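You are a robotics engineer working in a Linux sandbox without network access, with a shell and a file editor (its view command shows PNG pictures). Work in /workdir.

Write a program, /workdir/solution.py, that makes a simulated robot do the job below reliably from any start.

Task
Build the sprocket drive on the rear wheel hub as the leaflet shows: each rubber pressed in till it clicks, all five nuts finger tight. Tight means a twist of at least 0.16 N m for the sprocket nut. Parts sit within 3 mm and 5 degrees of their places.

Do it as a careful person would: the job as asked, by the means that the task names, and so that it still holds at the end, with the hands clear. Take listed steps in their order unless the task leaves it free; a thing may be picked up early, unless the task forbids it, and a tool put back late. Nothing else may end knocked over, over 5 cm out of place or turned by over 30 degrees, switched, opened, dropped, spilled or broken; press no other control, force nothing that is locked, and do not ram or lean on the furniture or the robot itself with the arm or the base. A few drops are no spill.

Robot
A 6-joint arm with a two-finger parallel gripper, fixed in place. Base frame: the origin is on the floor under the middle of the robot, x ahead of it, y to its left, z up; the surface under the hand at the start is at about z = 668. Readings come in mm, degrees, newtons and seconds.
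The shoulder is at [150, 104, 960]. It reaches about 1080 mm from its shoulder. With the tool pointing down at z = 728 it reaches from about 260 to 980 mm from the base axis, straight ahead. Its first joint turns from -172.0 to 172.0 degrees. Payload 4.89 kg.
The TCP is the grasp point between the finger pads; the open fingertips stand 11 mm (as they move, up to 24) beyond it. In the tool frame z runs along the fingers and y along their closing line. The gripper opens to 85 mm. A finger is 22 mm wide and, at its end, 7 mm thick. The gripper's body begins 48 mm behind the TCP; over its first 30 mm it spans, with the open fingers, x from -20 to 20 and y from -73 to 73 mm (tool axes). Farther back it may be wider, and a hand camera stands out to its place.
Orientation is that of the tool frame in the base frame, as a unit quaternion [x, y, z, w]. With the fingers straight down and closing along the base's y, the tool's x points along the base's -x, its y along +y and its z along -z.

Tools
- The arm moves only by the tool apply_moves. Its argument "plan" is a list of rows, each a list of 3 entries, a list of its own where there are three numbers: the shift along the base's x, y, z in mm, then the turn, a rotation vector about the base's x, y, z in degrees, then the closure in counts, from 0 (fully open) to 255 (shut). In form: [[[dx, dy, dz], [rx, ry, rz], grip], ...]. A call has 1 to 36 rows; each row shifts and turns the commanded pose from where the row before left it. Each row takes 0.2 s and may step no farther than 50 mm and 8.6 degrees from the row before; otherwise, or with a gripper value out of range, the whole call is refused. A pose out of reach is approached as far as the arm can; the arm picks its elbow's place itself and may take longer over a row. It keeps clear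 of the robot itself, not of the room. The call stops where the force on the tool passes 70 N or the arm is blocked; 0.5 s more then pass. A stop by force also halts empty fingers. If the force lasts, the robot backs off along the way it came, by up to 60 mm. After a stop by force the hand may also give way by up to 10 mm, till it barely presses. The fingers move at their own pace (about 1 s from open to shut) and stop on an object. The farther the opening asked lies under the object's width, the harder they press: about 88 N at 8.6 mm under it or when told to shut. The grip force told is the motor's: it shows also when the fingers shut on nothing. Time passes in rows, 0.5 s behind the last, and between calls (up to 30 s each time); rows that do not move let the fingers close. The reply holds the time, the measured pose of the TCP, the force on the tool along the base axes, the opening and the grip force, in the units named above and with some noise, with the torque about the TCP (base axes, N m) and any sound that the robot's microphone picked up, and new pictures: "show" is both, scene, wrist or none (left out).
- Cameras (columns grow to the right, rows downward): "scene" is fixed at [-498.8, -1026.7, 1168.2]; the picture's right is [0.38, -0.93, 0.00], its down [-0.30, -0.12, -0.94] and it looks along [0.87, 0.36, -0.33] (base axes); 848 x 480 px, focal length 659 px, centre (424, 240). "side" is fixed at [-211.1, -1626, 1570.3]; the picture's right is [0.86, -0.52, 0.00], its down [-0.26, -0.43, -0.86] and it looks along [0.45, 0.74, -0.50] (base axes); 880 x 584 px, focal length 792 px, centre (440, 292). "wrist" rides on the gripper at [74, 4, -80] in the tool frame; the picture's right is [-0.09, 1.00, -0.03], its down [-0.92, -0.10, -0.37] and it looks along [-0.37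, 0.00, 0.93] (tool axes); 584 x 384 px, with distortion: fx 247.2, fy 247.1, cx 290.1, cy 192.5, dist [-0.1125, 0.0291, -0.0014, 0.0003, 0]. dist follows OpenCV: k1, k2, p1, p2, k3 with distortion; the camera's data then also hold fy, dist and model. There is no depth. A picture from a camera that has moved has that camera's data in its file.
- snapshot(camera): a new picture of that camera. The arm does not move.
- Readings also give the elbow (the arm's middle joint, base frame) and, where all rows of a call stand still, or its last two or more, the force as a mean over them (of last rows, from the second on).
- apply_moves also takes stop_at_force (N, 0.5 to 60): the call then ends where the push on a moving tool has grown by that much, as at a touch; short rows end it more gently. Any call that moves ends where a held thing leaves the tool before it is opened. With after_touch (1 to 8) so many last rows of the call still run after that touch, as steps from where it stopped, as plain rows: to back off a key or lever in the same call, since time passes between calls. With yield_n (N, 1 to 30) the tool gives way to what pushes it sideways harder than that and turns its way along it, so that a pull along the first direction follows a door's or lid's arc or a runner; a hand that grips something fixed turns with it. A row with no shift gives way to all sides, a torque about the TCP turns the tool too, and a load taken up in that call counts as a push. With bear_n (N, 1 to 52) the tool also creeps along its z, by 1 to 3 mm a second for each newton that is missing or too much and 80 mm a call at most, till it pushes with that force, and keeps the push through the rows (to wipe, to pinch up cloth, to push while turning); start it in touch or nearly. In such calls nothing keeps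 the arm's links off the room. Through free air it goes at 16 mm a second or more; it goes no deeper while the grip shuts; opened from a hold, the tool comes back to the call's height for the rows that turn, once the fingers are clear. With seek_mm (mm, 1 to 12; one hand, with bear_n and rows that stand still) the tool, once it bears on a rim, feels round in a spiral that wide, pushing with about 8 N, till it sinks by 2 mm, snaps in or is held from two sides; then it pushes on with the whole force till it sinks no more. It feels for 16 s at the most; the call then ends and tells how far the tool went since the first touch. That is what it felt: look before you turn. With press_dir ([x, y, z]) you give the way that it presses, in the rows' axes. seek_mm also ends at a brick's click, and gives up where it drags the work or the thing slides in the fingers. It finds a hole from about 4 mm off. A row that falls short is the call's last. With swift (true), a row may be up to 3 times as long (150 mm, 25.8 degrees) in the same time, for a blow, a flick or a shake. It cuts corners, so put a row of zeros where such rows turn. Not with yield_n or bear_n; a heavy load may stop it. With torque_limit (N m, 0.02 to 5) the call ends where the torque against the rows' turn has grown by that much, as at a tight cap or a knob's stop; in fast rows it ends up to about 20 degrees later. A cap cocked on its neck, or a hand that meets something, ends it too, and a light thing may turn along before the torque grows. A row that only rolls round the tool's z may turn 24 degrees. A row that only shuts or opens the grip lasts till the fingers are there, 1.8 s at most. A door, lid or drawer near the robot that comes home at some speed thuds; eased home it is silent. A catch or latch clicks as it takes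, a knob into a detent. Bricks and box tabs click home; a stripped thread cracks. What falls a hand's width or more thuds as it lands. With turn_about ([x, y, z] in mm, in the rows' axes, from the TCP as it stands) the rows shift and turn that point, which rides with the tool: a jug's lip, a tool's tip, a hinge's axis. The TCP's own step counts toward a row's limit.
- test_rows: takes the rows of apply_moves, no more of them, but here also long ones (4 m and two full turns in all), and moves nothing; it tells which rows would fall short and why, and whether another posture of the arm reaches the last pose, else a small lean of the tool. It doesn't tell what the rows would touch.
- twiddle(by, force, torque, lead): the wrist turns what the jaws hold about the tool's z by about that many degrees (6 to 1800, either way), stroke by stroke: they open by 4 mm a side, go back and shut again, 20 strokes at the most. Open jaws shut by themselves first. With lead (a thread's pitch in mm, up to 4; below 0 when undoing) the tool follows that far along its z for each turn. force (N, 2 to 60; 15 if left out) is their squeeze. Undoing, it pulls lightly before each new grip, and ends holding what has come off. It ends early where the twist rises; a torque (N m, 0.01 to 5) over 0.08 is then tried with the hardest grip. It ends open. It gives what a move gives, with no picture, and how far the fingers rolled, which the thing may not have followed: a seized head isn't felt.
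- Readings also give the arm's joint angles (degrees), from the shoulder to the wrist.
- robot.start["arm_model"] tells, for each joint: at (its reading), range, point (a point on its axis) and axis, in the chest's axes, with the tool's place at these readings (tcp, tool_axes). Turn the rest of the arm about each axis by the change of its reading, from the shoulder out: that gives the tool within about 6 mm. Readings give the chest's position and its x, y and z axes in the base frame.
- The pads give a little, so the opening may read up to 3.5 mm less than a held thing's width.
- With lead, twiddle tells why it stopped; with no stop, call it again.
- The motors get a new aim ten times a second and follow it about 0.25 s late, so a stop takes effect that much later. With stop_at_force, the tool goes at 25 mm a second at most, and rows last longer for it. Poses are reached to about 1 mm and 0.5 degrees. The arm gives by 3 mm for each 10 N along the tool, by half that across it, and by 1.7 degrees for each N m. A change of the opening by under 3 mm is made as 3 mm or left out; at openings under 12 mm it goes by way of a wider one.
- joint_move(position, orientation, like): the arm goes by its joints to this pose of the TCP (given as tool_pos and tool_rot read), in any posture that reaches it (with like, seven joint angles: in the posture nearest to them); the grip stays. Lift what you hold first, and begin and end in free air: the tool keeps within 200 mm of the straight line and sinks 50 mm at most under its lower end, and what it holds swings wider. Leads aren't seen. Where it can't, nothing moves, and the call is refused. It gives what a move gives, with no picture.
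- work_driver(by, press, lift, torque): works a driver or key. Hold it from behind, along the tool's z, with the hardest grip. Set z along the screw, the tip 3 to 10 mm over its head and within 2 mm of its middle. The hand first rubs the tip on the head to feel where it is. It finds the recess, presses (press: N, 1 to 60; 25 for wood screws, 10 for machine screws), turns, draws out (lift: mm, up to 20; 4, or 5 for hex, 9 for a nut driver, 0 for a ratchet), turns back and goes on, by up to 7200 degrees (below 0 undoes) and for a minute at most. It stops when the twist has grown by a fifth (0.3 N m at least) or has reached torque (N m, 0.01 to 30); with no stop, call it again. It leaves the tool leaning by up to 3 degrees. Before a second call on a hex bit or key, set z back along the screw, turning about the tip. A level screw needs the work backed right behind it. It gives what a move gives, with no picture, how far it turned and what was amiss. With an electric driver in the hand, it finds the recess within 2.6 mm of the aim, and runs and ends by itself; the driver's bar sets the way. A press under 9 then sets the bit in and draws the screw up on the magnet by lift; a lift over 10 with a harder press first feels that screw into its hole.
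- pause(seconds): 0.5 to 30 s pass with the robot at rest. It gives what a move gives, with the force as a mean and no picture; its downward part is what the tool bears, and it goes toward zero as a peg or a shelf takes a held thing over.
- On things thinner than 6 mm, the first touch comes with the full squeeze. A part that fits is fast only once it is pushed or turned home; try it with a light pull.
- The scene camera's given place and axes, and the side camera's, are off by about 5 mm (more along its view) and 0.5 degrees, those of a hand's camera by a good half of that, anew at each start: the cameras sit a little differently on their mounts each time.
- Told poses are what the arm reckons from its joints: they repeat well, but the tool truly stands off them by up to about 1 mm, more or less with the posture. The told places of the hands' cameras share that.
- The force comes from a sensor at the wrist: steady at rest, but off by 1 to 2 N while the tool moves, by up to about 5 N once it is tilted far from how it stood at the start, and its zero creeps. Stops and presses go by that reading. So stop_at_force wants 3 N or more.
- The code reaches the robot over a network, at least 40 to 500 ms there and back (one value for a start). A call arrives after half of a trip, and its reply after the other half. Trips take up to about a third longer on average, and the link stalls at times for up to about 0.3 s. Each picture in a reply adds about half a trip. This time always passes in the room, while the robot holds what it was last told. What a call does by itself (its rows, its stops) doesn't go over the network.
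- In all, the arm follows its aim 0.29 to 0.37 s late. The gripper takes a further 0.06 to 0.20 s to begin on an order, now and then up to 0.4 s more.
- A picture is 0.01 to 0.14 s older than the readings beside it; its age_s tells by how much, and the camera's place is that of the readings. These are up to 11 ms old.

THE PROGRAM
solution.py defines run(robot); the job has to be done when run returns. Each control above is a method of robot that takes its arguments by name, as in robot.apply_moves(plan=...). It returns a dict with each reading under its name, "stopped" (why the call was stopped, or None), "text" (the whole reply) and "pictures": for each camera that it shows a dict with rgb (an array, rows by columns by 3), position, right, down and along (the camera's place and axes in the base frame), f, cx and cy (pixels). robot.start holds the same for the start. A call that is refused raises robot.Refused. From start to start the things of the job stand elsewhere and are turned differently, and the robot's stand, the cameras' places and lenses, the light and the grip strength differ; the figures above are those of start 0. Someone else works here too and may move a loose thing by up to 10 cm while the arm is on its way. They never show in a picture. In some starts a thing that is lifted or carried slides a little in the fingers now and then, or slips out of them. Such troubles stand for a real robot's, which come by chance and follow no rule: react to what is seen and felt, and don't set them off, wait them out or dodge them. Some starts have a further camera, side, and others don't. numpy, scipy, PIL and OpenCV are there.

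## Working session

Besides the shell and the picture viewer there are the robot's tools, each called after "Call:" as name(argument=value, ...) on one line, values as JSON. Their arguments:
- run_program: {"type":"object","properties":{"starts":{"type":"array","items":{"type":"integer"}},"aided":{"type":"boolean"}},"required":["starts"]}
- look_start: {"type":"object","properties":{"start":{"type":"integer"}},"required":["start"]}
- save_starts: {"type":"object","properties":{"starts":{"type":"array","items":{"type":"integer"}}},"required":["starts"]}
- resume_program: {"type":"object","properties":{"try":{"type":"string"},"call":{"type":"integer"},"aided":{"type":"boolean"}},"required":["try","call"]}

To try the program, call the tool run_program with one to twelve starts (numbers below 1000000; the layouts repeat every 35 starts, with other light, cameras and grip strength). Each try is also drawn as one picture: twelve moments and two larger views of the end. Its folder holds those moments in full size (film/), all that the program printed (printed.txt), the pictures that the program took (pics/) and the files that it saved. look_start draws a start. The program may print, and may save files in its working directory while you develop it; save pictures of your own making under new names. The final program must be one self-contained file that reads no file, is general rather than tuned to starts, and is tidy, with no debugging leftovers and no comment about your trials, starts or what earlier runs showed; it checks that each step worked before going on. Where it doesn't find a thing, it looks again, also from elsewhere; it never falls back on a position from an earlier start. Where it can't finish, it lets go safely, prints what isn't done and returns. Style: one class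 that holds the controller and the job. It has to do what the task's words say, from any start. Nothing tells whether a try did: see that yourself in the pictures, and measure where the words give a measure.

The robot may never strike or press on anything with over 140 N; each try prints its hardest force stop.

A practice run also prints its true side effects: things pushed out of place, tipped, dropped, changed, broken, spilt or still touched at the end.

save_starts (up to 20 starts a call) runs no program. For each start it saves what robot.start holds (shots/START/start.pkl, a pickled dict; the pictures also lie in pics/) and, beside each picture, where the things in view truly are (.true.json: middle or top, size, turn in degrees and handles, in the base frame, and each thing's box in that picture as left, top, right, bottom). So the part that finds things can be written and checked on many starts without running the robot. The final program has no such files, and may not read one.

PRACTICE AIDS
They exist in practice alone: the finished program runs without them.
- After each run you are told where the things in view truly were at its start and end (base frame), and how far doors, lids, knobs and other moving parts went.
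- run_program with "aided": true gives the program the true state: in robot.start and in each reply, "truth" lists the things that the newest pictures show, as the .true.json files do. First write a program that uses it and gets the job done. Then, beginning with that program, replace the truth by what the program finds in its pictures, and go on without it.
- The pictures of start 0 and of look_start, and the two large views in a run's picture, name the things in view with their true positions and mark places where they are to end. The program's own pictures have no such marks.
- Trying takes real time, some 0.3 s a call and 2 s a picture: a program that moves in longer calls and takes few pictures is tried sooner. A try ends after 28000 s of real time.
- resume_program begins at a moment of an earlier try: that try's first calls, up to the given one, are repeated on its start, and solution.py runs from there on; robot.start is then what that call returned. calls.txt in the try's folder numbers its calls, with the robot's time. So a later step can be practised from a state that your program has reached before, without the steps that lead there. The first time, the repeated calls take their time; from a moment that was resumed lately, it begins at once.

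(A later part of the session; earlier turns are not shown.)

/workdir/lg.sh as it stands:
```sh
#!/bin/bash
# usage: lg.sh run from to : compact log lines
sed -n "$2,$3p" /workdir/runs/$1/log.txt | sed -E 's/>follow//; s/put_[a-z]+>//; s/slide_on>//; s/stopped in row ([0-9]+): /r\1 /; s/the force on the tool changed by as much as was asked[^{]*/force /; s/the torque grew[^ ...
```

```bash
cd /workdir && cat src/a_head.py src/e_motion.py
```

```text
"""Builds the sprocket drive on the rear wheel hub, in the leaflet's order.

Sleeve, five cush rubbers, carrier, sprocket, five nuts, spacer. All things are
found with the wrist camera, which is first calibrated on the hub itself.
Lengths are in mm, angles in degrees, forces in N and torques in N m.
A pose of the hand is (x, y, z, yaw, tilt); the tilt is about its closing line.
"""
from itertools import product
from types import SimpleNamespace as Record

import cv2
import numpy as np
from scipy.ndimage import maximum_filter
from scipy.optimize import least_squares
from scipy.spatial.transform import Rotation

# The kit's proportions. Radii scale with its measured width, heights with its measured height.
HUB = Record(face=68.0, radius=64.0, seal=18.65, pocket=13.15, pitch=43.0, flange=73.0)
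AXLE = Record(radius=8.0, tip=5.5, height=58.2)
STUDS = Record(pitch=53.0, tip=4.0, hole=5.3, height=36.0, lead=1.5)
# width: between the pads; grip: fingertips over the underside; seat: top over the hub's face.
PARTS = {
    "sleeve": Record(radius=13.5, bore=8.45, height=10.0, width=27.0, grip=1.5, seat=10.0),
    "rubber": Record(radius=12.7, bore=5.6, height=24.0, width=25.0, grip=12.0, seat=8.0),
    "carrier": Record(radius=65.8, bore=8.4, height=51.0, width=39.2, grip=33.0, seat=40.0,
                      pins=20.0, disc=28.0, studs=46.0),
    "sprocket": Record(radius=71.5, bore=38.7, height=7.0, width=33.8, grip=-1.0, seat=24.8,
                       rest=13.7),
    "nut": Record(radius=8.5, bore=5.2, height=11.0, width=17.0, grip=2.0, seat=36.0),
    "spacer": Record(radius=12.0, bore=8.45, height=14.0, width=24.0, grip=2.0, seat=54.0),
}
LARGE = ("carrier", "sprocket")
TIGHT = 0.3

# The robot.
ARM = Record(root=np.array([60.0, 0.0, 960.0]), offset=134.0, wrist=100.0, hand=242.0,
             straight=817.0, longest=808.0, shortest=170.0, roll=168.0)
CAMERA = np.array([74.0, 4.0, -80.0])
OPEN = 85.0
HOVER = 10.0
TIPPING = {-45: 35, -35: 35, 20: -50, 30: -50}    # tilts between which a held part is tipped over
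WIDTHS = [0.0, 8.8, 18.4, 35.2, 52.5, 68.5, OPEN]
COUNTS = [255, 230, 200, 150, 100, 50, 0]

# The map of the bench: its cells, and the gaps kept round things with the cost of not keeping them.
CELL = 2.0
GAPS = {2: 400.0, 4: 60.0, 8: 20.0, 16: 5.0}

UP = np.array([0.0, 0.0, 1.0])
STILL = (np.zeros(3), np.zeros(3))


# ---------------------------------------------------------------- geometry

def heading(angle):
    """Level unit vector(s) at this angle from the base's x."""
    a = np.radians(angle)
    return np.stack([np.cos(a), np.sin(a), np.zeros_like(a)], -1)


def bearing(vector):
    return np.degrees(np.arctan2(vector[1], vector[0]))


def wrap(angle, period=360.0):
    return (angle + period / 2) % period - period / 2


def unit(vectors):
    return vectors / np.maximum(np.linalg.norm(vectors, axis=-1, keepdims=True), 1e-9)


def apart(a, b):
    """Distance as seen from above."""
    return np.linalg.norm(np.asarray(a)[..., :2] - np.asarray(b)[..., :2], axis=-1)


def at_height(point, z):
    return np.array([point[0], point[1], z], float)


def raised(pose, by):
    return np.r_[pose[:3] + by * UP, pose[3:]]


def five(centre, radius, angle):
    """The five places of a bolt circle."""
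    return centre + radius * heading(angle + 72.0 * np.arange(5))


def turn(vector):
    return cv2.Rodrigues(np.radians(np.asarray(vector, float)))[0]


def attitude(yaw, tilt=0.0):
    """Tool axes: fingers down and turned by yaw, then their tips swung away from the camera."""
    return turn(yaw * UP) @ turn([0.0, -tilt, 0.0]) @ np.diag([-1.0, 1.0, -1.0])


# ---------------------------------------------------------------- the robot's shape

def posture(pose):
    """The arm at a pose: its stretch, its first and last joint's angle, and its wrist's links."""
    axes = attitude(*pose[3:])
    wrist = pose[:3] - ARM.hand * axes[:, 2]
    aside = np.degrees(np.arcsin(min(1.0, ARM.offset / apart(wrist, ARM.root))))
    swing = bearing(wrist - ARM.root) - aside
    across = heading(swing + 90.0)
    outward = unit(np.cross(axes[:, 2], across))
    bend = wrist - ARM.wrist * outward
    forearm = bend - ARM.offset * across
    stretch = np.linalg.norm(forearm - ARM.root)
    elbow = (forearm + ARM.root + UP * np.sqrt(max(ARM.straight ** 2 - stretch ** 2, 0.0))) / 2
    return Record(stretch=stretch, swing=swing,
                  roll=np.degrees(np.arctan2(axes[:, 1] @ outward, -axes[:, 0] @ outward)),
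                  links=[(wrist, bend - 25 * outward), (bend, forearm - 25 * across), (forearm, elbow)])


def facing(position, roll=0.0):
    """The upright pose at this position that has the last joint at roll."""
    return np.r_[position, posture(np.r_[position, 0.0, 0.0]).swing - roll, 0.0]


def in_reach(pose):
    arm = posture(pose)
    return (ARM.shortest < arm.stretch < ARM.longest
            and abs(arm.roll) < ARM.roll and abs(arm.swing - pose[3]) < 180)


def drawn_in(pose):
    """The pose, shifted towards the robot as far as its reach demands."""
    pose = np.array(pose, float)
    while posture(pose).stretch > ARM.longest and apart(pose, ARM.root) > 300:
        pose[:3] -= 5.0 * heading(bearing(pose[:3] - ARM.root))
    return pose


def tip_length(opening):
    """How far the fingertips stand beyond the TCP; they swing on an arc."""
    return np.sqrt(57.0 ** 2 - (opening / 2 - 6.5) ** 2) - 33.1


def pinch_pose(low, depth, yaw, tilt, width):
    """The pose that has the fingers' lowest corners level with the point low, and their pads
    centred over it at depth above that."""
    axes, slant = attitude(yaw, tilt), np.radians(max(abs(tilt), 0.01))
    chord = min(depth / np.tan(slant), 22 / np.cos(slant) - depth * np.tan(slant))
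    side = np.copysign(1.0, tilt)
    corner = low - side * heading(yaw) * (chord - depth * np.tan(slant)) / 2
    return np.r_[corner - 11 * side * axes[:, 0] - tip_length(width) * axes[:, 2], yaw, tilt]


def hand_blocks(opening):
    """The fingers, their links and the palm, each as the eight corners of a block (tool frame)."""
    def section(z, half_x, y0, y1):
        return [(x, y, z) for x in (-half_x, half_x) for y in (y0, y1)]

    tip, pad = tip_length(opening), opening / 2
    blocks = [section(-48, 20, -40, 40) + section(-78, 30, -40, 40)]
    for s in (-1, 1):
        blocks.append(section(tip, 11, s * pad, s * (pad + 7))
                      + section(tip - 38, 11, s * pad, s * (pad + 14)))
        blocks.append(section(tip - 38, 17, s * pad, s * (pad + 28))
                      + section(-70, 20, s * 5, s * (64 + 0.22 * pad)))
    return np.array(blocks, float)


def hand_points(opening):
    """Points all over the fingers, the gripper's body and the camera (tool frame)."""
    camera = list(product((45, 102), (-24, 32), (-115, -68)))
    back = list(product((-60, -38), (-12, 12), (-115, -84)))
    shares = [(1 - s, s) for s in np.linspace(0, 1, 4)]
    blend = np.array([np.einsum("i,j,k", *mix).ravel() for mix in product(shares, repeat=3)])
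    body = [42 * heading(np.arange(0, 360, 30)) + z * UP for z in range(-78, -290, -20)]
    return np.vstack([blend @ block for block in [*hand_blocks(opening), camera, back]] + body)


def arm_points(pose):
    """Points on the underside of the wrist and the forearm."""
    around = heading(np.arange(0, 360, 60))
    shell = 48 * np.vstack([around, unit(around - UP), -UP])
    lines = np.vstack([np.linspace(a, b, 10) for a, b in posture(pose).links])
    return (lines[:, None] + shell).reshape(-1, 3)


class SprocketDrive:
    """The controller and the job. A step that goes wrong raises RuntimeError and is tried again."""

    def __init__(self, robot):
        self.robot = robot
        self.reading = robot.start
        self.opening = OPEN
        self.ceiling = self.position[2] + 20.0
        self.mount = np.zeros(6)    # the camera's error on its bracket: shift and turn
        self.relief = []            # for each gap, the heights that the hand has to stay over
        self.airway = None          # the heights to stay over on the way from place to place
        self.loose = {}             # where the large parts lie on the bench
        self.hints = {}             # for each kind, places worth a closer look
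        self.built = []             # top and radius of the hub and of each part on it
        self.failed = []            # poses in which a grasp went wrong
        self.missing = {kind: 5 if kind in ("rubber", "nut") else 1 for kind in PARTS}
        self.fallen = {}            # the kinds of which one may lie on its side: the way its top points
        self.strangers = None       # where other kits' rings lie that look like the sleeve
        self.held = None
        self.lost = None            # where the part last taken has slipped out of the fingers
        self.clicked = False

    # ------------------------------------------------------------ the arm

    @property
    def position(self):
        return np.array(self.reading["tool_pos"], float)

    @property
    def axes(self):
        return Rotation.from_quat(self.reading["tool_rot"]).as_matrix()

    @property
    def push(self):
        return self.reading["wrist_force"][2]

    @property
    def twist(self):
        return self.reading["ft_torque"][2]

    @property
    def pose(self):
        """The hand's pose, its yaw counted so that no change of it crosses the last joint's end."""
        axes, joints = self.axes, self.reading["joint angles"]
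        rough = joints[0] - joints[-1]
        yaw = rough + wrap(bearing(axes[:, 1]) - 90 - rough)
        tilt = np.degrees(np.arctan2(axes[:, 2] @ heading(yaw), -axes[2, 2]))
        return np.r_[self.position, yaw, tilt]

    def send(self, steps, swift=False, **limits):
        """Runs (shift, turn) steps with the present opening. Tells whether a limit ended them."""
        grip = int(round(np.interp(self.opening, WIDTHS, COUNTS)))
        rows = [[[float(v) for v in shift], [float(v) for v in spin], grip] for shift, spin in steps]
        for first in range(0, len(rows), 36):
            self.reading = self.robot.apply_moves(plan=rows[first:first + 36], swift=swift, **limits)
            self.clicked |= any(word in str(self.reading.get("heard")) for word in ("snap", "click"))
            stop = self.reading["stopped"] or ""
            if self.held and ("left the tool" in stop or self.reading["finger_force"] < 3):
                part, self.held = self.held, None
                self.lost = at_height(self.position + self.axes @ part.top, self.level(part.kind))
                self.hints[part.kind].insert(0, self.lost)
                self.fallen[part.kind] = np.zeros(3)
                raise RuntimeError(f"the {part.kind} slipped out of the fingers")
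            if stop and not limits:
                raise RuntimeError(stop)
            if stop:
                return True
        return False

    def follow(self, poses, pace=40.0, rate=8.0, **limits):
        """Goes straight from pose to pose, by pace mm and rate degrees a row at most."""
        last, axes, steps = self.pose, self.axes, []
        for pose in poses:
            change = pose - last
            count = int(max(np.linalg.norm(change[:3]) / pace, np.linalg.norm(change[3:]) / rate)) + 1
            for between in np.linspace(last, pose, count + 1)[1:]:
                axes, before = attitude(*between[3:]), axes
                steps.append((change[:3] / count,
                              Rotation.from_matrix(axes @ before.T).as_rotvec(degrees=True)))
            last = pose
        return self.send(steps + [STILL], swift=rate > 8.0, **limits)

    def settle(self, pose):
        """Goes to a pose nearby as exactly as the arm can."""
        self.follow([pose], pace=15.0)
        for _ in range(3):
            if apart(self.position, pose) < 0.35:
                break
            self.send([(0.5 * (pose[:3] - self.position), np.zeros(3)), STILL])

    def rise(self, by):
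        """Raises the hand's aim, whether or not the hand is free to follow."""
        self.send([(UP * by / 3, np.zeros(3))] * 3 + [STILL])

    def feel(self, depth, force, pace=1.0):
        """Goes down by depth (up, if below zero), or till the hand meets this force."""
        count = int(abs(depth) / pace) + 1
        return self.send([(-UP * depth / count, np.zeros(3))] * count + [STILL], stop_at_force=force)

    def grip(self, opening):
        self.opening = float(np.clip(opening, 0.0, OPEN))
        self.send([STILL, STILL])

    def look(self):
        picture = self.robot.snapshot(camera="wrist")["pictures"]["wrist"]
        return make_view(picture, self.mount, self.position, self.axes, self.reading["grip_width"])

    # ------------------------------------------------------------ keeping clear of things

    def map_bench(self, views, centre, radius):
        """Enters what the views show. Round centre, what two of them see replaces older knowledge."""
        seen, bare = np.sum([bare_bench(v, self.grid, self.bench_tint, self.white) for v in views], 0)
        self.bare = (bare > 0) | (self.bare & ((seen < 2) | (apart(self.grid, centre) > radius)))
        self.was_bare |= self.bare

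    def draw_relief(self, without=None):
        """Works out the heights to stay over, leaving out the part that is to be taken."""
        height = np.maximum(self.towers, 26.0 * self.tall) * ~self.bare
        solids = self.built + [(top, PARTS[kind].radius * self.wide) for kind, top in self.loose.items()
                               if not (without and without.kind == kind)]
        if without:
            height[apart(self.grid, without.top) < 1.12 * PARTS[without.kind].radius * self.wide + 8] = 0
        for top, radius in solids:
            height = np.maximum(height, (top[2] - self.bench) * (apart(self.grid, top) < radius + 1))
        self.relief = [cv2.dilate((height + gap * (height > 0)).astype(np.float32), disc(gap))
                       for gap in GAPS]
        self.airway = np.maximum(self.relief[-1] + 8, np.float32(55.0 * self.tall))

    @property
    def solids(self):
        return [(*top[:2], self.bench, top[2], radius) for top, radius in self.built]

    def height_at(self, layer, points):
        return sample(layer, (points - self.grid[0, 0])[..., :2] / CELL, cv2.INTER_NEAREST)

    def body(self, opening):
        """Points on the hand and on what it holds (tool frame)."""
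        return np.vstack([hand_points(opening)] + ([self.held.points] if self.held else []))

    def overlaps(self, pose, body, layers):
        """For each map of heights, by how much the arm would have to rise to stay over it."""
        points = np.vstack([pose[:3] + body @ attitude(*pose[3:]).T, arm_points(pose)])
        return [(self.bench + self.height_at(layer, points) - points[:, 2]).max() for layer in layers]

    def crowding(self, pose, body):
        """The cost of how near the arm comes to things at this pose."""
        depths = self.overlaps(pose, body, self.relief)
        return sum(cost * (1 + depth / 20) for cost, depth in zip(GAPS.values(), depths) if depth > 0)

    def lifted(self, pose, body):
        """The pose, brought into reach and raised till it is well clear of everything."""
        for _ in range(40):
            pose = drawn_in(pose)
            rise = 0.0 if self.airway is None else self.overlaps(pose, body, [self.airway])[0]
            if rise < 0.1:
                break
            pose = raised(pose, min(rise, 15.0))
        return pose

    def travel(self, goal):
        """Goes up as far as is needed, round the robot's base, and down to the goal."""
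        ends = np.array([self.pose, goal])
        body = np.vstack([self.body(self.opening), hand_points(self.reading["grip_width"])])
        count = int(max(apart(*ends) / 36, np.linalg.norm(ends[1, 3:] - ends[0, 3:]) / 7.5)) + 1
        ends[:, :2] = [(apart(end, ARM.root), bearing(end[:3] - ARM.root)) for end in ends]
        way = np.linspace(*ends, 3 * count + 1)
        way[:, :2] = (ARM.root + way[:, :1] * heading(way[:, 1]))[:, :2]
        for _ in range(2):
            way = np.array([self.lifted(pose, body) for pose in way])
            z = maximum_filter(way[:, 2], 5)
            way[:, 2] = np.minimum(np.maximum.accumulate(z), np.maximum.accumulate(z[::-1])[::-1])
        way = [drawn_in(pose) for pose in way[::3]]
        self.follow([way[0], *way, way[-1], goal])

    def look_from(self, position, roll=0.0):
        """A picture from this place, or from as near to it as the arm can safely be."""
        self.travel(self.lifted(facing(drawn_in(facing(position))[:3], roll), self.body(self.opening)))
        return self.look()

    def look_inward(self, position, side):
        """A picture from this place, with the camera standing out towards the bearing side."""
        return self.look_from(position, np.clip(wrap(facing(position)[3] - side + 180), -160, 160))

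    def free_spot(self, radius, near):
        """A place on the bench with room for a thing of this radius and for the hand round it."""
        def room(blocked):
            return cv2.distanceTransform((~blocked).astype(np.uint8), cv2.DIST_L2, 5) * CELL

        lacks = [radius + 45 - room(~self.bare), 130 - room(self.relief[0] > 60 * self.tall),
                 abs(apart(self.grid, ARM.root) - 600) - 180]
        cost = apart(self.grid, near) + 30 * np.maximum(lacks, 0).sum(0)
        return at_height(self.grid[np.unravel_index(cost.argmin(), cost.shape)], self.bench)
```

```bash
cd /workdir && cat src/f_find.py src/y_drill.py src/z_dev.py
```

```text
    # ------------------------------------------------------------ the hub and the bench

    def find_hub(self):
        """Sweeps over the bench at the start's height till the hub is seen from two places."""
        scene = self.robot.start["pictures"]["scene"]
        eye, along = np.array(scene["position"]), np.array(scene["along"])
        level = self.ceiling - 300.0
        aim = eye + along * (level - 100 - eye[2]) / along[2]
        for radius, offset in product((700, 500), (0, -25, 25, -50, 50, -75, 75, -100, 100)):
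            angle = np.clip(bearing(aim - ARM.root) + offset, -120, 120)
            view = self.look_from(at_height(ARM.root + radius * heading(angle), self.ceiling))
            score, centre, _, size = spot_hub(view, at_height(self.position, level), 350,
                                              1.035 ** np.arange(-14, 15))
            if score < 0.45:
                continue
            views, sights = [], []
            for side in (-90, 90):
                place = centre + 70 * heading(bearing(centre - ARM.root) + side)
                view = self.look_from(at_height(place, self.ceiling))
                score, point, pocket, seen = spot_hub(view, centre, 200, size * 1.02 ** np.arange(-3, 4))
                if score > 0.45:
                    views.append(view)
                    sights.append((view.position, point))
            if len(sights) == 2:
                self.hub, self.pocket = crossing(sights), pocket
                self.wide = seen * (view.position[2] - self.hub[2]) / (view.position[2] - level)
                return views
        raise RuntimeError("the hub was not found")

    def measure_hub(self, views):
        """Looks at the hub from all round: its pose and size, and the camera's own error."""
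        above = self.hub + 120 * UP
        outward = bearing(self.hub - ARM.root)
        views = views + [self.look_from(above + 70 * heading(outward + side)) for side in (100, -100)]
        views += [self.look_from(above, roll) for roll in (-135, -45, 45, 135)]
        guess = np.r_[self.hub, self.pocket, self.wide, 1.0, self.mount]
        slack = np.r_[9, 9, 9, 3, 0.05, 1e-4, 3, 3, 1e-4, 0.4, 0.4, 0.4]
        guess, _ = fit(hub_shape, guess, slack, views, (10, 8, 5, 3, 2), calibrate=True)
        guess[5], slack[5] = axle_scale(views, guess[:3], guess[4]), 0.02
        values, support = fit(hub_shape, guess, slack, views, (2, 1.5, 1.5), calibrate=True)
        if support < 0.5:
            raise RuntimeError("the hub could not be measured")
        self.hub, (self.pocket, self.wide, self.tall), self.mount = values[:3], values[3:6], values[6:]
        self.white = tint(colour_at(views, circle(self.hub, 60 * self.wide)[:, :3]))

    def touch(self, point, doubt):
        """Feels with the shut fingers for the surface near this point; gives its height."""
        self.opening = 0.0
        self.travel(facing(point + UP * (tip_length(0.0) + doubt + 10)))
        self.grip(0.0)
        if not self.feel(2 * doubt + 10, 4.0):
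            raise RuntimeError("no surface was felt where the pictures show one")
        return self.position[2] - tip_length(0.0)

    def measure_workplace(self):
        """Finds the hub by sight, and the heights of its axle and of the bench by touch."""
        self.measure_hub(self.find_hub())
        self.axle = self.hub + UP * AXLE.height * self.tall
        error = self.touch(self.axle, 15.0) - self.axle[2]
        self.hub, self.axle = self.hub + error * UP, self.axle + error * UP
        self.mount[2] -= error
        self.bench = self.hub[2] - HUB.face * self.tall
        self.grid = level_grid(at_height(self.hub, self.bench), 760.0, CELL)
        self.bare, self.was_bare = np.zeros((2, *self.grid.shape[:2]), bool)
        self.towers = np.zeros(self.grid.shape[:2], np.float32)
        self.built = [(self.hub, HUB.flange * self.wide), (self.axle, AXLE.radius * self.wide)]
        self.draw_relief()
        self.survey()
        self.bench = self.touch(self.free_spot(20.0, self.hub), 5.0)

    def survey(self, shift=0.0):
        """Looks over the whole bench and round the hub, maps it and notes where parts seem to lie."""
        self.opening = OPEN
        reach, outward = apart(self.hub, ARM.root), bearing(self.hub - ARM.root) + shift
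        stops = [(reach + 60, a) for a in (0, 20, 40)] + [(460, a) for a in (55, 25, -5, -38)]
        stops.append((reach + 60, -23))
        views = [self.look_from(at_height(ARM.root + r * heading(outward + a), self.bench + 375))
                 for r, a in stops]
        before_hub = (abs(apart(self.grid, self.hub) - 200) < 70) & (apart(self.grid, ARM.root) < reach)
        self.bench_tint = tint(colour_at(views, self.grid[before_hub][::7]))
        views += [self.look_inward(self.hub + 60 * heading(side) + 130 * UP, side)
                  for side in outward + np.array([35, 125, 215, 305])]
        self.map_bench(views, self.hub, np.inf)
        self.towers[:] = 0
        self.hints = {kind: self.sightings(kind, views, 280) for kind in LARGE}
        self.loose = {kind: places[0] for kind, places in self.hints.items() if places}
        known = apart(self.grid, self.hub) < 1.5 * HUB.flange * self.wide
        for kind, place in self.loose.items():
            known |= apart(self.grid, place) < PARTS[kind].radius * self.wide + 10
        self.towers = tall_things(self.grid, self.bare, known)
        self.hints.update({kind: self.sightings(kind, views, 280) for kind in PARTS if kind not in LARGE})
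        self.draw_relief()

    # ------------------------------------------------------------ finding parts

    def level(self, kind):
        """How high the top of a part lies as it is laid out."""
        size = PARTS[kind]
        return self.bench + (size.height + getattr(size, "rest", 0.0)) * self.tall

    def coloured(self, kind, views, top):
        size = PARTS[kind]
        radius = size.bore + min(0.6 * (size.radius - size.bore), 6.0)
        colours = [colour_at([view], circle(top, radius * self.wide)[:, :3]) for view in views]
        least_glare = min(colours, key=lambda colour: colour.sum() or np.inf)
        return has_colour(kind, least_glare, self.white)

    def may_lie_at(self, kind, top):
        taken = [(self.hub, HUB.flange)]
        taken += [(place, PARTS[k].radius) for k, place in self.loose.items() if kind not in LARGE]
        taken += [(place, 10.0) for place in self.strangers or [] if kind == "sleeve"]
        return (all(apart(top, centre) > radius * self.wide for centre, radius in taken)
                and self.height_at(self.towers, top[None])[0] < 100)

    def sightings(self, kind, views, half):
        """The places on the bench at which the views seem to show such a part, likeliest first."""
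        found = []
        for view in views:
            centre = at_height(view.position - view.tool_axes @ CAMERA, self.level(kind))
            found += [(score, top) for score, top, _ in spot_parts(view, kind, centre, half, self.wide, self.tall)
                      if score > 0.4 and self.may_lie_at(kind, top) and self.coloured(kind, [view], top)]

        def likelihood(top):
            scores = sorted(score for score, other in found if apart(top, other) < 2.5)
            remoteness = max(apart(top, self.hub) - (0 if kind == "sleeve" else 480), 0)
            return scores[-1] + 0.3 * sum(scores[-2:-1]) - 0.002 * remoteness

        places = []
        for top in sorted((top for _, top in found), key=likelihood, reverse=True):
            if all(apart(top, place) > 15 for place in places):
                places.append(top)
        return places

    def look_round(self, place):
        """Two pictures of a place from opposite sides, such that the hub does not hide it."""
        self.opening = OPEN
        if apart(place, self.hub) < 150:
            outward = bearing(place - self.hub)
            return [self.look_inward(place + 140 * UP, outward + side) for side in (-70, 70)]
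        first = np.copysign(85.0, self.reading["joint angles"][-1])
        return [self.look_from(place + 140 * UP, roll) for roll in (first, -first)]

    def measure(self, kind, views, top, half, rise=0.01, lean=0.001):
        """The best fit of an upright part within half of top; rise and lean are its slack."""
        def shape(values):
            outline, solids = part_outline(kind, values, self.wide, self.tall)
            return outline, solids + self.solids

        best = Record(kind=kind, top=top, angle=0.0, lean=np.zeros(2), quality=0.0)
        for view in views:
            spots = spot_parts(view, kind, top, half, self.wide, self.tall)
            for _, spot, angle in [s for s in spots if s[0] > 0.2 and apart(s[1], top) < half][:1]:
                values, _ = fit(shape, np.r_[spot, angle, 0, 0], [2, 2, rise, 5, lean, lean], views)
                outline, solids = shape(values)
                quality = min(agreement(views, ring, solids).mean() for ring in np.split(outline, [36]))
                if quality > best.quality:
                    best = Record(kind=kind, top=values[:3], angle=values[3], lean=values[4:], quality=quality)
        return best

    def likeness(self, part, views):
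        """How much a fit looks like the part: its colour, clear edges, its sizes, no gear's teeth."""
        if not self.coloured(part.kind, views, part.top):
            return 0.0
        if part.kind in LARGE:
            return part.quality + 0.05
        radius = PARTS[part.kind].radius * self.wide
        rings = [circle(part.top, radius + gap, count=72) for gap in (2.5, 4.0, 6.0, 8.0)]
        teeth = max((agreement(views, ring, self.solids) < -0.25).mean() for ring in rings)
        support, misfit = proportions(part, views, self.wide, self.tall)
        return (part.quality + support) / 2 - 0.25 * misfit - 1.5 * max(teeth - 0.25, 0.0)

    def recognise(self, kind, views, place, levels=None):
        """The part of this kind that stands near place, if there is one."""
        for level in levels or {self.level(kind), self.bench + PARTS[kind].height * self.tall}:
            part = self.measure(kind, views, at_height(place, level), 8.0 if levels else 20.0, rise=2.0)
            if abs(part.top[2] - level) < 3.5 and self.likeness(part, views) > 0.55:
                part.top[2] = level
                part.inverted = kind == "rubber" and not any(shows_bush(v, part.top, self.wide) for v in views)
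                return part
        return None

    def find_on_hub(self, kind):
        """A dropped part that stands on what has been built so far, if there is one."""
        views = [self.look_from(self.axle + 60 * UP, roll) for roll in (-120, 0, 120)]
        for level in {round(top[2] + PARTS[kind].height * self.tall, 1) for top, _ in self.built}:
            for view in views:
                for score, top, _ in spot_parts(view, kind, at_height(self.hub, level), 70, self.wide, self.tall):
                    if score > 0.4 and all(np.linalg.norm(top - other) > 8 for other, _ in self.built):
                        part = self.recognise(kind, views, top, [level])
                        if part:
                            return part
        return None

    def newcomers(self, kind, near, reach):
        """Places that were bare and now hold something of about this part's size, likeliest first."""
        new = cv2.morphologyEx((self.was_bare & ~self.bare).astype(np.uint8), cv2.MORPH_OPEN, np.ones((3, 3)))
        _, _, stats, cells = cv2.connectedComponentsWithStats(new)
        size = PARTS[kind]
        misfits = abs(np.log(stats[1:, cv2.CC_STAT_AREA] * CELL ** 2 / (2.5 * size.radius * size.height)))
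        places = [at_height(self.grid[0, 0, :2] + CELL * cells[1 + k], self.level(kind))
                  for k in np.argsort(misfits) if misfits[k] < 1.3]
        return [place for place in places if apart(place, near) < reach and self.may_lie_at(kind, place)]

    def find_fallen(self, kind, near):
        """A small part that has come to lie on its side near this place, if there is one."""
        size = PARTS[kind]
        for place in self.newcomers(kind, near, 130.0)[:2]:
            views = [self.look_from(place + 90 * UP, roll) for roll in (-135, -45, 45, 135)]
            self.map_bench(views, place, 60.0)
            for place in self.newcomers(kind, place, 25.0):
                if any(self.recognise(other, views, place) for other in PARTS if other not in LARGE):
                    self.was_bare &= apart(self.grid, place) > 25
                    continue
                middle = at_height(place, self.bench + size.radius * self.wide)
                score, middle, angle = spot_lying(views, kind, middle, self.wide, self.tall)
                if score > 0.4 and has_colour(kind, colour_at(views, circle(middle, 3.0)[:, :3]), self.white):
                    return Record(kind=kind, top=middle + UP * size.height * self.tall / 2, angle=angle)
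        return None

    def visit(self, kind, place):
        """Looks closely for a part at a place, and notes those that stand round about instead."""
        views = self.look_round(place)
        self.map_bench(views, place, 130.0)
        self.draw_relief()
        part = self.recognise(kind, views, place)
        for other in [] if part else self.sightings(kind, views, 150)[:3]:
            self.hints[kind].insert(0 if self.recognise(kind, views, other) else 10, other)
        if not part:
            over_hub = kind in self.fallen and apart(place, self.hub) < 1.5 * HUB.radius * self.wide
            return self.find_on_hub(kind) if over_hub else None
        if kind in LARGE:
            self.loose[kind] = part.top
        if kind == "sleeve" and self.strangers is None:
            self.strangers = [other for other in self.hints[kind] if apart(other, part.top) > 120]
            self.hints[kind] = []
        return part

    def locate(self, kind):
        """Follows up the hints till it has such a part before it; looks over the bench anew if not."""
        for shift in (0.0, 10.0, -10.0):
            if shift:
                self.survey(shift)
                self.hints[kind][:0] = self.newcomers(kind, self.hub, np.inf)[:4] + [self.hub]
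                self.fallen.setdefault(kind, np.zeros(3))
            visited = []
            while self.hints[kind] and len(visited) < (12 if shift else 7):
                place = self.hints[kind].pop(0)
                if all(apart(place, other) > 15 for other in visited):
                    part = self.visit(kind, place)
                    if part:
                        return part
                    visited.append(place)
                    fallen = kind in self.fallen and kind not in LARGE and self.find_fallen(kind, place)
                    if fallen:
                        self.stand_up(fallen)
                        visited = [other for other in visited[:-1] if apart(other, self.hints[kind][0]) > 15]
        raise LookupError(f"no {kind} was found")



# practice drill: lets parts go over the hub on purpose to exercise the recovery
_hover = SprocketDrive.hover_over
def _hover2(self, mouth, yaws):
    done = vars(self).setdefault('_fell', []); kind = self.held.kind; n = done.count(kind); done.append(kind)
    yaw = _hover(self, mouth, yaws)
    if n == 0 or (n == 2 and kind in ('rubber', 'nut')):
        if n: self.settle(self.carrying(self.hub + turn(36 * UP) @ (mouth - self.hub) + HOVER * UP, yaw))
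        print('DRILL drop', kind, n); self.grip(self.reading['grip_width'] + 6)
    return yaw
SprocketDrive.hover_over = _hover2


import pickle as _pk, time as _time, sys as _sys, zlib as _zl
np.set_printoptions(precision=2, suppress=True, linewidth=200)
_NAMES={'sleeve':'distance sleeve','rubber':'cush rubber','nut':'sprocket nut','spacer':'wheel spacer','carrier':'sprocket carrier','sprocket':'rear sprocket'}
def _log(*a): print(*a, file=open('log.txt', 'a'))
def _state(self): return {k: getattr(self, k, None) for k in ('hub', 'pocket', 'wide', 'tall', 'bench', 'white', 'bench_tint', 'axle', 'built', 'ceiling')}
def _dump(self, name):
    open(name + '.z', 'wb').write(_zl.compress(_pk.dumps(dict(_state(self), bare=self.bare, towers=self.towers, origin=self.grid[len(self.grid) // 2, len(self.grid) // 2], hints=self.hints, loose=self.loose))))
def _chain():
    f, names = _sys._getframe(2), []
    while f and f.f_code.co_name not in ('build', 'bring', 'attempt', 'run'):
        if f.f_code.co_name[0] not in '<_' and f.f_code.co_name not in ('send', 'look_from'): names.append(f.f_code.co_name)
        f = f.f_back
    return '>'.join(names[::-1])
class _Spy:
    def __init__(s, robot, job): s.r, s.job, s.n = robot, job, 0
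    def __getattr__(s, k):
        a = getattr(s.r, k)
        if k in ('start', 'Refused', 'test_rows'): return a
        def _call(**kw):
            r = a(**kw); J = s.job; s.n += 1
            if k == 'snapshot':
                J._n = getattr(J, '_n', 0) + 1
                d = dict(J.reading); d.update(r); d['mount'] = J.mount.copy(); d['state'] = _state(J); d['held'] = J.held and dict(vars(J.held)); d['by'] = _chain()
                d['pictures'] = {c: dict(p, rgb=cv2.imencode('.png', p['rgb'])[1]) for c, p in r['pictures'].items()}
                _pk.dump(d, open(f'v{J._n:03d}.pkl', 'wb')); J._truth = r.get('truth')
                _log(f'   look v{J._n:03d}', d['by'])
                return r
            skip = ('stopped','text','clock','tool_pos','tool_rot','wrist_force','ft_torque','grip_width','finger_force','joint angles','elbow','chest position','chest axes','truth','pictures',"joints allow a turn about the tool's z of", 'mean force')
            j = r['joint angles']
            _log(f"{s.n} t{r['clock']:.0f} {_chain()} d{np.array(r['tool_pos']) - getattr(J, 'hub', 0)} j{j[-1]} F{r['wrist_force']} T{r['ft_torque']} w{r['grip_width']} f{r['finger_force']}", ('STOP ' + r['stopped'][:90]) if r['stopped'] else '', {k: v for k, v in r.items() if k not in skip and not k.startswith('stop')} or '')
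            return r
        return _call
def _wrap(name, after):
    old = getattr(SprocketDrive, name)
    def _w(self, *a, **k):
        out = old(self, *a, **k); after(self, out, *a); return out
    setattr(SprocketDrive, name, _w)
def _init(self, out, robot):
    self.robot = _Spy(robot, self); self._truth = None
    if 'truth' in robot.start: _pk.dump(robot.start['truth'], open('truth.pkl', 'wb'))
def _measured(self, p, kind, *a):
    L = [t for t in self._truth or [] if t['name'] == _NAMES[kind]]; s = ''
    if L:
        t = min(L, key=lambda t: apart(t['centre'], p.top)); s = f"err{p.top - UP * PARTS[kind].height * self.tall / 2 - t['centre']} yaw{t['yaw']} tilt{t.get('tilt')}"
    _log(f'   measure {kind} q{p.quality:.2f} d{p.top - self.hub} a{p.angle:.1f} lean{p.lean}', s)
_wrap('__init__', _init); _wrap('measure', _measured)
_wrap('survey', lambda self, *a: (_dump(self, f'map{self._n:03d}'), _log('   survey', self.hub, self.wide, self.tall, self.bench, self.mount)))
_wrap('press', lambda self, out, *a: _log(f'   excess {out:.1f} clicked {self.clicked}'))
_print = print
def print(*a, **k):
    _print(*a, **k)
    if not k: _print('PRINT', *a, file=open('log.txt', 'a'))
_lying = spot_lying
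def spot_lying(views, kind, *a):
    out = _lying(views, kind, *a); _log('   lying', kind, out); return out
_wrap('likeness', lambda self, out, p, *a: _log(f'   likeness {p.kind} {out:.2f}'))
_wrap('tighten', lambda self, out, nut, *a: _log(f'   tight reckon {nut.top[2] - self.seat("nut", nut.top)[2]:.2f}'))
```

```bash
cd /workdir && for s in 4 9 10 12; do echo == $s; cat runs/018_start$s/printed.txt | head -30; grep -E "excess|tight reckon" runs/018_start$s/log.txt | tr '\n' ';' | sed 's/  */ /g; s/clicked //g; s/excess //g' | cut -c1-900; echo; done
```

```text
== 4
DRILL drop sleeve 0
The sleeve slipped out of the fingers right over its place.
DRILL drop rubber 0
The rubber slipped out of the fingers right over its place.
DRILL drop rubber 2
Trying again: the rubber slipped out of the fingers.
DRILL drop carrier 0
The carrier slipped out of the fingers right over its place.
Trying again: the carrier is not felt in its place.
Stopped: no carrier was found.
Not home: 1 x carrier, 1 x sprocket, 5 x nut, 1 x spacer
 -0.1 False; 0.1 True; -0.0 True; -0.0 True; -0.1 True; -0.1 True; 9.0 False; 9.3 False;

== 9
DRILL drop sleeve 0
The sleeve slipped out of the fingers right over its place.
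DRILL drop rubber 0
The rubber slipped out of the fingers right over its place.
DRILL drop rubber 2
Trying again: the rubber slipped out of the fingers.
DRILL drop carrier 0
The carrier slipped out of the fingers right over its place.
DRILL drop sprocket 0
The sprocket slipped out of the fingers right over its place.
DRILL drop nut 0
DRILL drop nut 2
Trying again: the nut slipped out of the fingers.
DRILL drop spacer 0
The spacer slipped out of the fingers right over its place.
The sprocket drive is built.
 -0.1 False; 0.2 True; 0.1 True; 0.2 True; -0.1 True; 0.1 True; -0.2 False; 17.5 False; -0.8 False; -0.1 False; 0.1 False; -0.9 False; -0.1 False; tight reckon 2.42; 0.1 False; tight reckon 0.87; 0.0 False; tight reckon -0.76; -0.2 True; tight reckon 0.95; -0.3 False; tight reckon 0.85; 0.1 False; -0.1 False;

== 10
DRILL drop sleeve 0
The sleeve slipped out of the fingers right over its place.
DRILL drop rubber 0
The rubber slipped out of the fingers right over its place.
Trying again: the rubber is not felt in its place.
Trying again: the rubber has shifted in the fingers.
Trying again: the rubber has shifted in the fingers.
Trying again: the rubber has shifted in the fingers.
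Trying again: stopped in row 2: the force on the tool passed its limit at 89 N (the readings are from after the stop); the commanded pose is now the measured one.
Trying again: the rubber has shifted in the fingers.
Trying again: the rubber has shifted in the fingers.
Trying again: the rubber has shifted in the fingers.
Stopped: the same step went wrong again and again.
Not home: 5 x rubber, 1 x carrier, 1 x sprocket, 5 x nut, 1 x spacer
 0.3 False; 16.4 False; 16.4 False;

== 12
DRILL drop sleeve 0
The sleeve slipped out of the fingers right over its place.
DRILL drop rubber 0
The rubber slipped out of the fingers right over its place.
Trying again: the rubber is not felt in its place.
Trying again: the rubber would not go into its place.
DRILL drop rubber 2
Trying again: the rubber slipped out of the fingers.
Trying again: the rubber would not go into its place.
Trying again: the rubber would not go into its place.
Trying again: the rubber would not go into its place.
Trying again: the rubber would not go into its place.
Trying again: the rubber would not go into its place.
Stopped: the same step went wrong again and again.
Not home: 5 x rubber, 1 x carrier, 1 x sprocket, 5 x nut, 1 x spacer
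 0.1 False; 12.2 False; 12.4 False;
```

```bash
cd /workdir && grep -n "PRINT" runs/018_start10/log.txt | head; grep -n "survey " runs/018_start10/log.txt | head -2; n=$(grep -n "not felt" runs/018_start10/log.txt | head -1 | cut -d: -f1); ./lg.sh 018_start10 $((n-3)) $((n+75)) | cut -c1-150
```

```text
65:PRINT DRILL drop sleeve 0
67:PRINT The sleeve slipped out of the fingers right over its place.
94:PRINT DRILL drop rubber 0
96:PRINT The rubber slipped out of the fingers right over its place.
119:PRINT Trying again: the rubber is not felt in its place.
244:PRINT Trying again: the rubber has shifted in the fingers.
263:PRINT Trying again: the rubber has shifted in the fingers.
282:PRINT Trying again: the rubber has shifted in the fingers.
307:PRINT Trying again: stopped in row 2: the force on the tool passed its limit at 89 N (the readings are from after the stop); the commanded pose is now the measured one.
364:PRINT Trying again: the rubber has shifted in the fingers.
46:   survey [751.64 296.79 892.49] 1.130329548923748 1.235143125910825 808.496764309782 [ 1.27  1.16 -1.25 -0.24  0.01  0.24]
101 t267 press_home>press>rise d[31.66 36.21 49.81] j-15.2 F[-1.9, -0.2, 12.9] T[-0.01] w0.0 f47.7 
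102 t268 press_home>press>rise d[31.86 36.21 53.71] j-15.2 F[-0.1, 0.4, -0.5] T[-0.01] w0.0 f47.1 
 excess 16.4 clicked False
PRINT Trying again: the rubber is not felt in its place.
103 t271 mount_part>travel d[31.56 36.21 57.91] j-15.2 F[-0.2, 0.6, -0.6] T[-0.02] w0.0 f46.6 
104 t276 take>locate>visit>look_round>look_inward>travel d[ 31.76 36.41 140.81] j-143.2 F[-0.1, 0.3, -0.8] T[-0.02] w84.8 f0.1 
 look v030 take>locate>visit>look_round>look_inward>look
106 t285 take>locate>visit>look_round>look_inward>travel d[ 31.86 36.51 140.21] j76.2 F[-0.2, 0.5, 0.1] T[0.0] w84.8 f0.0 
 look v031 take>locate>visit>look_round>look_inward>look
 measure rubber q0.00 d[ 32.04 36.55 -54.37] a0.0 err[ 3.68 -1.66 -74.71] yaw-116.0 tilt27
 likeness rubber -0.16
 measure rubber q0.00 d[-78.63 -98.13 -54.37] a0.0 err[84.01 -5.34 1.29] yaw-44.0 tilt0
 likeness rubber -0.62
 measure rubber q0.18 d[103.62 5.9 -51.58] a8.0 err[ 75.26 -32.31 -71.91] yaw-116.0 tilt27
 likeness rubber 0.13
 measure rubber q0.00 d[ 13.37 -102.13 -54.37] a0.0 err[ -14.99 -140.34 -74.71] yaw-116.0 tilt27
 likeness rubber -0.24
108 t294 take>locate>visit>find_on_hub>travel d[ 0.46 -0.39 132.71] j-120.0 F[0.0, 0.5, 0.1] T[-0.02] w84.8 f0.1 
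 look v032 take>locate>visit>find_on_hub>look
110 t300 take>locate>visit>find_on_hub>travel d[ 0.46 -0.29 131.61] j-0.4 F[0.1, 0.4, -0.1] T[-0.02] w84.8 f0.0 
 look v033 take>locate>visit>find_on_hub>look
112 t306 take>locate>visit>find_on_hub>travel d[ 0.36 -0.09 131.21] j119.9 F[-0.3, 0.5, 0.1] T[-0.01] w84.8 f0.0 
 look v034 take>locate>visit>find_on_hub>look
 measure rubber q0.30 d[18.95 37.24 29.34] a44.0 err[-9.41 -0.97 9. ] yaw-116.0 tilt27
 likeness rubber 0.14
 measure rubber q0.13 d[ 49.29 -31.36 30.91] a32.0 err[ 20.93 -69.57 10.58] yaw-116.0 tilt27
 likeness rubber 0.10
 measure rubber q0.11 d[ 4.85 -4.93 27.25] a16.0 err[-23.51 -43.14 6.91] yaw-116.0 tilt27
 likeness rubber 0.18
 measure rubber q0.14 d[-32. -24.23 27.49] a-0.0 err[-60.36 -62.44 7.15] yaw-116.0 tilt27
 likeness rubber 0.10
 measure rubber q0.31 d[19.02 37.18 29.33] a44.0 err[-9.34 -1.03 9. ] yaw-116.0 tilt27
 likeness rubber 0.14
 measure rubber q0.04 d[-15.6 -46.33 30.63] a52.0 err[-43.96 -84.54 10.29] yaw-116.0 tilt27
 likeness rubber -0.65
 measure rubber q0.02 d[-51.98 -14.27 37.35] a44.0 err[-80.34 -52.48 17.01] yaw-116.0 tilt27
 measure rubber q0.06 d[ 24.23 -24.71 28.96] a32.0 err[ -4.13 -62.91 8.63] yaw-116.0 tilt27
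 likeness rubber -0.06
 measure rubber q0.20 d[-5.54 -1.43 25.29] a20.0 err[-33.9 -39.64 4.96] yaw-116.0 tilt27
 measure rubber q0.30 d[18.92 37.28 29.2 ] a44.0 err[-9.44 -0.93 8.86] yaw-116.0 tilt27
 likeness rubber 0.14
 measure rubber q0.06 d[-50.49 -40.39 31.45] a16.0 err[-78.85 -78.6 11.12] yaw-116.0 tilt27
 likeness rubber -0.05
 measure rubber q0.15 d[39.9 -4.75 31.45] a28.0 err[ 11.54 -42.96 11.12] yaw-116.0 tilt27
 likeness rubber 0.10
 measure rubber q0.16 d[ 3.08 7.46 30.6 ] a36.0 err[-25.28 -30.74 10.27] yaw-116.0 tilt27
 likeness rubber 0.00
 measure rubber q0.16 d[-17.14 46.29 25.15] a56.0 err[-45.5 8.08 4.82] yaw-116.0 tilt27
 measure rubber q0.01 d[ 54.43 -58.7 26.05] a20.0 err[ 26.06 -96.91 5.72] yaw-116.0 tilt27
 measure rubber q0.05 d[ 9.5 -76.93 27.35] a16.0 err[ -18.86 -115.13 7.02] yaw-116.0 tilt27
 likeness rubber -0.15
 measure rubber q0.14 d[-35.33 4.28 31.23] a20.0 err[-63.69 -33.93 10.9 ] yaw-116.0 tilt27
 likeness rubber -0.21
 measure rubber q0.09 d[ 12.13 -14.38 100.64] a52.0 err[-16.23 -52.59 80.31] yaw-116.0 tilt27
 likeness rubber 0.12
 measure rubber q0.01 d[ 25.92 -55.22 98.93] a24.0 err[ -2.44 -93.43 78.6 ] yaw-116.0 tilt27
 likeness rubber 0.00
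 measure rubber q0.00 d[-34.14 -74.64 100.16] a-0.0 err[ -62.5 -112.85 79.83] yaw-116.0 tilt27
 likeness rubber 0.07
 measure rubber q0.02 d[-56.92 -53.87 101.04] a24.0 err[105.72 38.92 156.7 ] yaw-44.0 tilt0
 likeness rubber 0.08
 measure rubber q0.09 d[-20.7 17.25 100.82] a0.0 err[-49.06 -20.96 80.48] yaw-116.0 tilt27
 likeness rubber 0.13
 measure rubber q0.05 d[-39.66 -33.64 101.78] a48.0 err[-68.02 -71.85 81.45] yaw-116.0 tilt27
 likeness rubber -0.18
 measure rubber q0.11 d[-62.02 -13.42 101.5 ] a20.0 err[-90.39 -51.63 81.16] yaw-116.0 tilt27
 likeness rubber -0.07
 measure rubber q0.08 d[ 5.18 18.08 100.25] a32.0 err[-23.18 -20.13 79.92] yaw-116.0 tilt27
 likeness rubber 0.11
 measure rubber q0.07 d[-74.46 28.9 100.64] a52.0 err[-102.83 -9.31 80.3 ] yaw-116.0 tilt27
 likeness rubber 0.10
 measure rubber q0.23 d[24.16 58.2 96.47] a0.0 err[-4.2 19.99 76.14] yaw-116.0 tilt27
 measure rubber q0.17 d[-10.87 31.16 100.69] a36.0 err[-39.23 -7.04 80.36] yaw-116.0 tilt27
 likeness rubber -0.08
 measure rubber q0.00 d[ 14.4 33.88 101.51] a0.0 err[-13.97 -4.33 81.18] yaw-116.0 tilt27
 likeness rubber -0.06
 measure rubber q0.11 d[ 34.52 28.45 101.16] a36.0 err[ 6.15 -9.76 80.82] yaw-116.0 tilt27
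 likeness rubber -0.14
 measure rubber q0.03 d[ 1.25 60.44 103.02] a8.0 err[-27.11 22.23 82.69] yaw-116.0 tilt27
```

```bash
cd /workdir && grep -n "tilt" runs/018_start12/log.txt | grep rubber | sed -n '1,12p' | cut -c1-140; n=$(grep -n "DRILL drop rubber 0" runs/018_start10/log.txt | head -1 | cut -d: -f1); ./lg.sh 018_start10 $((n-3)) $((n+14)) | cut -c1-150;  n=$(grep -n "DRILL drop rubber 0" runs/018_start12/log.txt | head -1 | cut -d: -f1); ./lg.sh 018_start12 $((n-3)) $((n+14)) | cut -c1-150; grep -n "find_on_hub>look" runs/018_start12/log.txt | head -3;  grep -n "find_on_hub>look" runs/018_start4/log.txt | head -3
```

```text
98:   measure rubber q0.76 d[-126.59   19.38  -42.76] a-0.0 lean[0. 0.] err[-0.2   0.38 -0.61] yaw-37.0 tilt0
102:   measure rubber q0.81 d[-126.84   19.73  -41.1 ] a36.0 lean[0. 0.] err[-0.45  0.72  1.06] yaw-37.0 tilt0
110:   measure rubber q0.60 d[22.28 35.73 32.  ] a20.0 lean[-0. -0.] err[0.67 0.73 0.16] yaw-122.0 tilt0
139:   measure rubber q0.00 d[ 22.3   35.61 -41.1 ] a0.0 lean[0. 0.] err[ -1.31  -1.39 -57.94] yaw-121.0 tilt15
141:   measure rubber q0.76 d[-62.71 118.97 -42.19] a36.0 lean[0. 0.] err[ 0.68 -0.03 -0.03] yaw7.0 tilt0
143:   measure rubber q0.65 d[-116.04  -37.25  -42.01] a24.0 lean[-0. -0.] err[0.35 0.74 0.14] yaw93.0 tilt0
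145:   measure rubber q0.44 d[ 28.25 115.04 -54.25] a16.0 lean[0. 0.] err[  4.64  78.04 -71.1 ] yaw-121.0 tilt15
152:   measure rubber q0.36 d[27.21 36.95 23.72] a12.0 lean[-0. -0.] err[ 3.6  -0.05  6.88] yaw-121.0 tilt15
154:   measure rubber q0.06 d[ 9.25 53.28 23.37] a8.0 lean[0. 0.] err[-14.36  16.28   6.52] yaw-121.0 tilt15
156:   measure rubber q0.00 d[ 9.53 18.37 22.76] a0.0 lean[0. 0.] err[-14.08 -18.63   5.91] yaw-121.0 tilt15
158:   measure rubber q0.13 d[-43.41 -26.56  24.8 ] a16.0 lean[0. 0.] err[72.98 11.44 66.96] yaw93.0 tilt0
160:   measure rubber q0.29 d[-2.96 -5.48 21.48] a20.0 lean[ 0. -0.] err[-26.57 -42.49   4.63] yaw-121.0 tilt15
80 t230 hover_over>travel d[31.76 36.31 46.71] j-13.4 F[0.0, 0.3, 0.3] T[-0.01] w27.5 f58.3 
 look v029 hover_over>look
 measure rubber q0.46 d[32.35 36.78 39.13] a48.0 err[0.98 0.58 0.79] yaw-100.0 tilt1
PRINT DRILL drop rubber 0
82 t232 grip d[31.76 36.31 46.91] j-13.4 F[-0.2, 0.2, 0.2] T[-0.01] w32.8 f0.1 
PRINT The rubber slipped out of the fingers right over its place.
83 t234 press_home>press>travel d[31.56 36.31 56.81] j-13.5 F[0.4, 0.3, -0.7] T[0.0] w32.8 f0.0 
84 t237 press_home>press>travel d[32.36 36.91 59.61] j-15.2 F[-0.3, 0.3, -0.5] T[-0.02] w0.0 f46.6 
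85 t238 press_home>press>settle d[32.36 37.01 59.61] j-14.6 F[-0.1, 0.1, -0.3] T[-0.01] w0.0 f46.7 
86 t240 press_home>press>settle d[31.56 36.21 59.61] j-14.7 F[-0.2, 0.2, -0.2] T[-0.02] w0.0 f46.7 
87 t241 press_home>press>settle d[31.56 36.31 59.51] j-14.7 F[-0.1, 0.2, -0.2] T[-0.02] w0.0 f46.4 
88 t242 press_home>press>settle d[32.66 37.11 59.51] j-14.6 F[-0.3, 0.0, -0.1] T[-0.02] w0.0 f46.8 
89 t245 press_home>press>feel d[32.66 37.01 49.91] j-14.6 F[0.1, 0.3, 1.1] T[0.0] w0.0 f47.6 STOP r8 force 
90 t247 press_home>press>rise d[32.66 37.11 49.91] j-14.6 F[-1.4, 0.2, 9.8] T[-0.01] w0.0 f47.7 
91 t249 press_home>press>rise d[32.86 37.11 49.81] j-14.6 F[-1.9, 0.1, 13.4] T[-0.02] w0.0 f47.8 
92 t250 press_home>press>rise d[32.56 36.81 54.71] j-14.7 F[-0.1, 0.7, -0.4] T[-0.02] w0.0 f46.3 
 excess 16.4 clicked False
93 t253 press_home>press>travel d[32.36 37.01 57.51] j-14.7 F[0.1, 0.5, -0.6] T[-0.03] w0.0 f46.4 
91 t224 hover_over>travel d[22.61 35.8 45.66] j64.9 F[0.4, -0.4, -0.1] T[0.0] w23.2 f78.0 
 look v032 hover_over>look
 measure rubber q0.60 d[22.28 35.73 32. ] a20.0 err[0.67 0.73 0.16] yaw-122.0 tilt0
PRINT DRILL drop rubber 0
93 t225 grip d[22.61 35.7 45.86] j64.9 F[0.4, -0.5, -0.1] T[-0.01] w28.8 f0.1 
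PRINT The rubber slipped out of the fingers right over its place.
94 t227 press_home>press>travel d[22.61 35.7 55.06] j64.9 F[0.0, -0.1, 0.0] T[-0.03] w28.8 f0.1 
95 t229 press_home>press>travel d[22.31 35.9 57.06] j63.1 F[-0.2, -0.2, 0.6] T[0.02] w0.0 f62.2 
96 t230 press_home>press>settle d[22.31 35.9 57.06] j62.6 F[-0.2, -0.6, 0.3] T[0.0] w0.0 f62.5 
97 t233 press_home>press>feel d[22.71 35.4 43.56] j62.6 F[-0.1, -0.5, 1.3] T[0.01] w0.0 f67.9 STOP r10 force 
98 t235 press_home>press>rise d[22.71 35.4 43.46] j62.7 F[-1.2, 1.8, 10.2] T[0.0] w0.0 f67.9 
99 t236 press_home>press>rise d[22.61 35.3 43.36] j62.7 F[-1.7, 2.5, 14.0] T[-0.01] w0.0 f67.6 
100 t238 press_home>press>rise d[22.71 35.4 48.36] j62.6 F[-0.4, -0.3, -0.2] T[-0.03] w0.0 f61.8 
 excess 12.2 clicked False
101 t240 press_home>press>travel d[22.71 35.2 64.36] j62.6 F[0.1, -0.3, -0.6] T[-0.04] w0.0 f62.2 
102 t242 press_home>press>travel d[21.91 35.9 57.36] j63.0 F[-0.7, 0.1, 0.1] T[-0.01] w0.0 f62.2 
103 t243 press_home>press>settle d[22.01 35.9 57.36] j63.1 F[-0.7, -0.1, 0.2] T[0.0] w0.0 f62.3 
104 t244 press_home>press>settle d[22.01 35.9 57.46] j63.1 F[-0.3, 0.1, 0.1] T[-0.01] w0.0 f62.3 
147:   look v035 put_rubber>take>locate>visit>find_on_hub>look
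149:   look v036 put_rubber>take>locate>visit>find_on_hub>look
151:   look v037 put_rubber>take>locate>visit>find_on_hub>look
201:   look v043 put_rubber>take>locate>visit>find_on_hub>look
203:   look v044 put_rubber>take>locate>visit>find_on_hub>look
205:   look v045 put_rubber>take>locate>visit>find_on_hub>look
```

```bash
cd /workdir && cat tmp/see.py | head -30; python3 tmp/see.py 3 2 018_start10:32:170,60,430,300 018_start12:35:170,60,430,300 018_start4:43:170,60,430,300 018_start10:34:170,60,430,300 018_start12:37:170,60,430,300 018_start4:45:170,60,430,300; grep -E "measure carrier" runs/018_start4/log.txt | cut -c1-150 | head -14; grep "survey " runs/018_start4/log.txt | head -1
```

```text
from lib import *
# see.py cols scale run:n[:x0,y0,x1,y1] ...
ims=[]
for a in sys.argv[3:]:
    r,n,*c=a.split(':'); im=D(f'/workdir/runs/{r}/v{int(n):03d}.pkl')['pictures']['wrist']['rgb']
    if c: x0,y0,x1,y1=map(int,c[0].split(',')); im=im[y0:y1,x0:x1]
    ims.append(gam(im.astype(float)))
mont(ims,int(sys.argv[1]),'m.png',float(sys.argv[2]))
   measure carrier q0.65 d[ 23.43 203.59 -14.29] a37.0 lean[ 0. -0.] err[-0.08 -0.23  0.03] yaw127.0 tilt0
   measure carrier q0.65 d[ 23.48 203.95 -14.52] a36.7 lean[-0.  0.] err[-0.03  0.13 -0.2 ] yaw127.0 tilt0
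   measure carrier q0.63 d[ 0.31 -0.43 86.17] a39.9 lean[-0.23  0.22] err[0.8  0.75 0.49] yaw130.0 tilt0
   measure carrier q0.00 d[  0.     0.   -14.52] a0.0 lean[0. 0.] err[  0.49   0.18 -58.2 ] yaw159.0 tilt0
   measure carrier q0.00 d[  0.     0.   -14.52] a0.0 lean[0. 0.] err[  0.49   0.18 -58.2 ] yaw159.0 tilt0
   measure carrier q0.00 d[  0.     0.   -14.52] a0.0 lean[0. 0.] err[  0.49   0.18 -58.2 ] yaw159.0 tilt0
   survey [ 661.49 -397.82  739.15] 0.857568614011608 0.8560067491623158 680.9437750554437 [ 0.6  -0.99  5.37 -0.28 -0.12  0.18]
```

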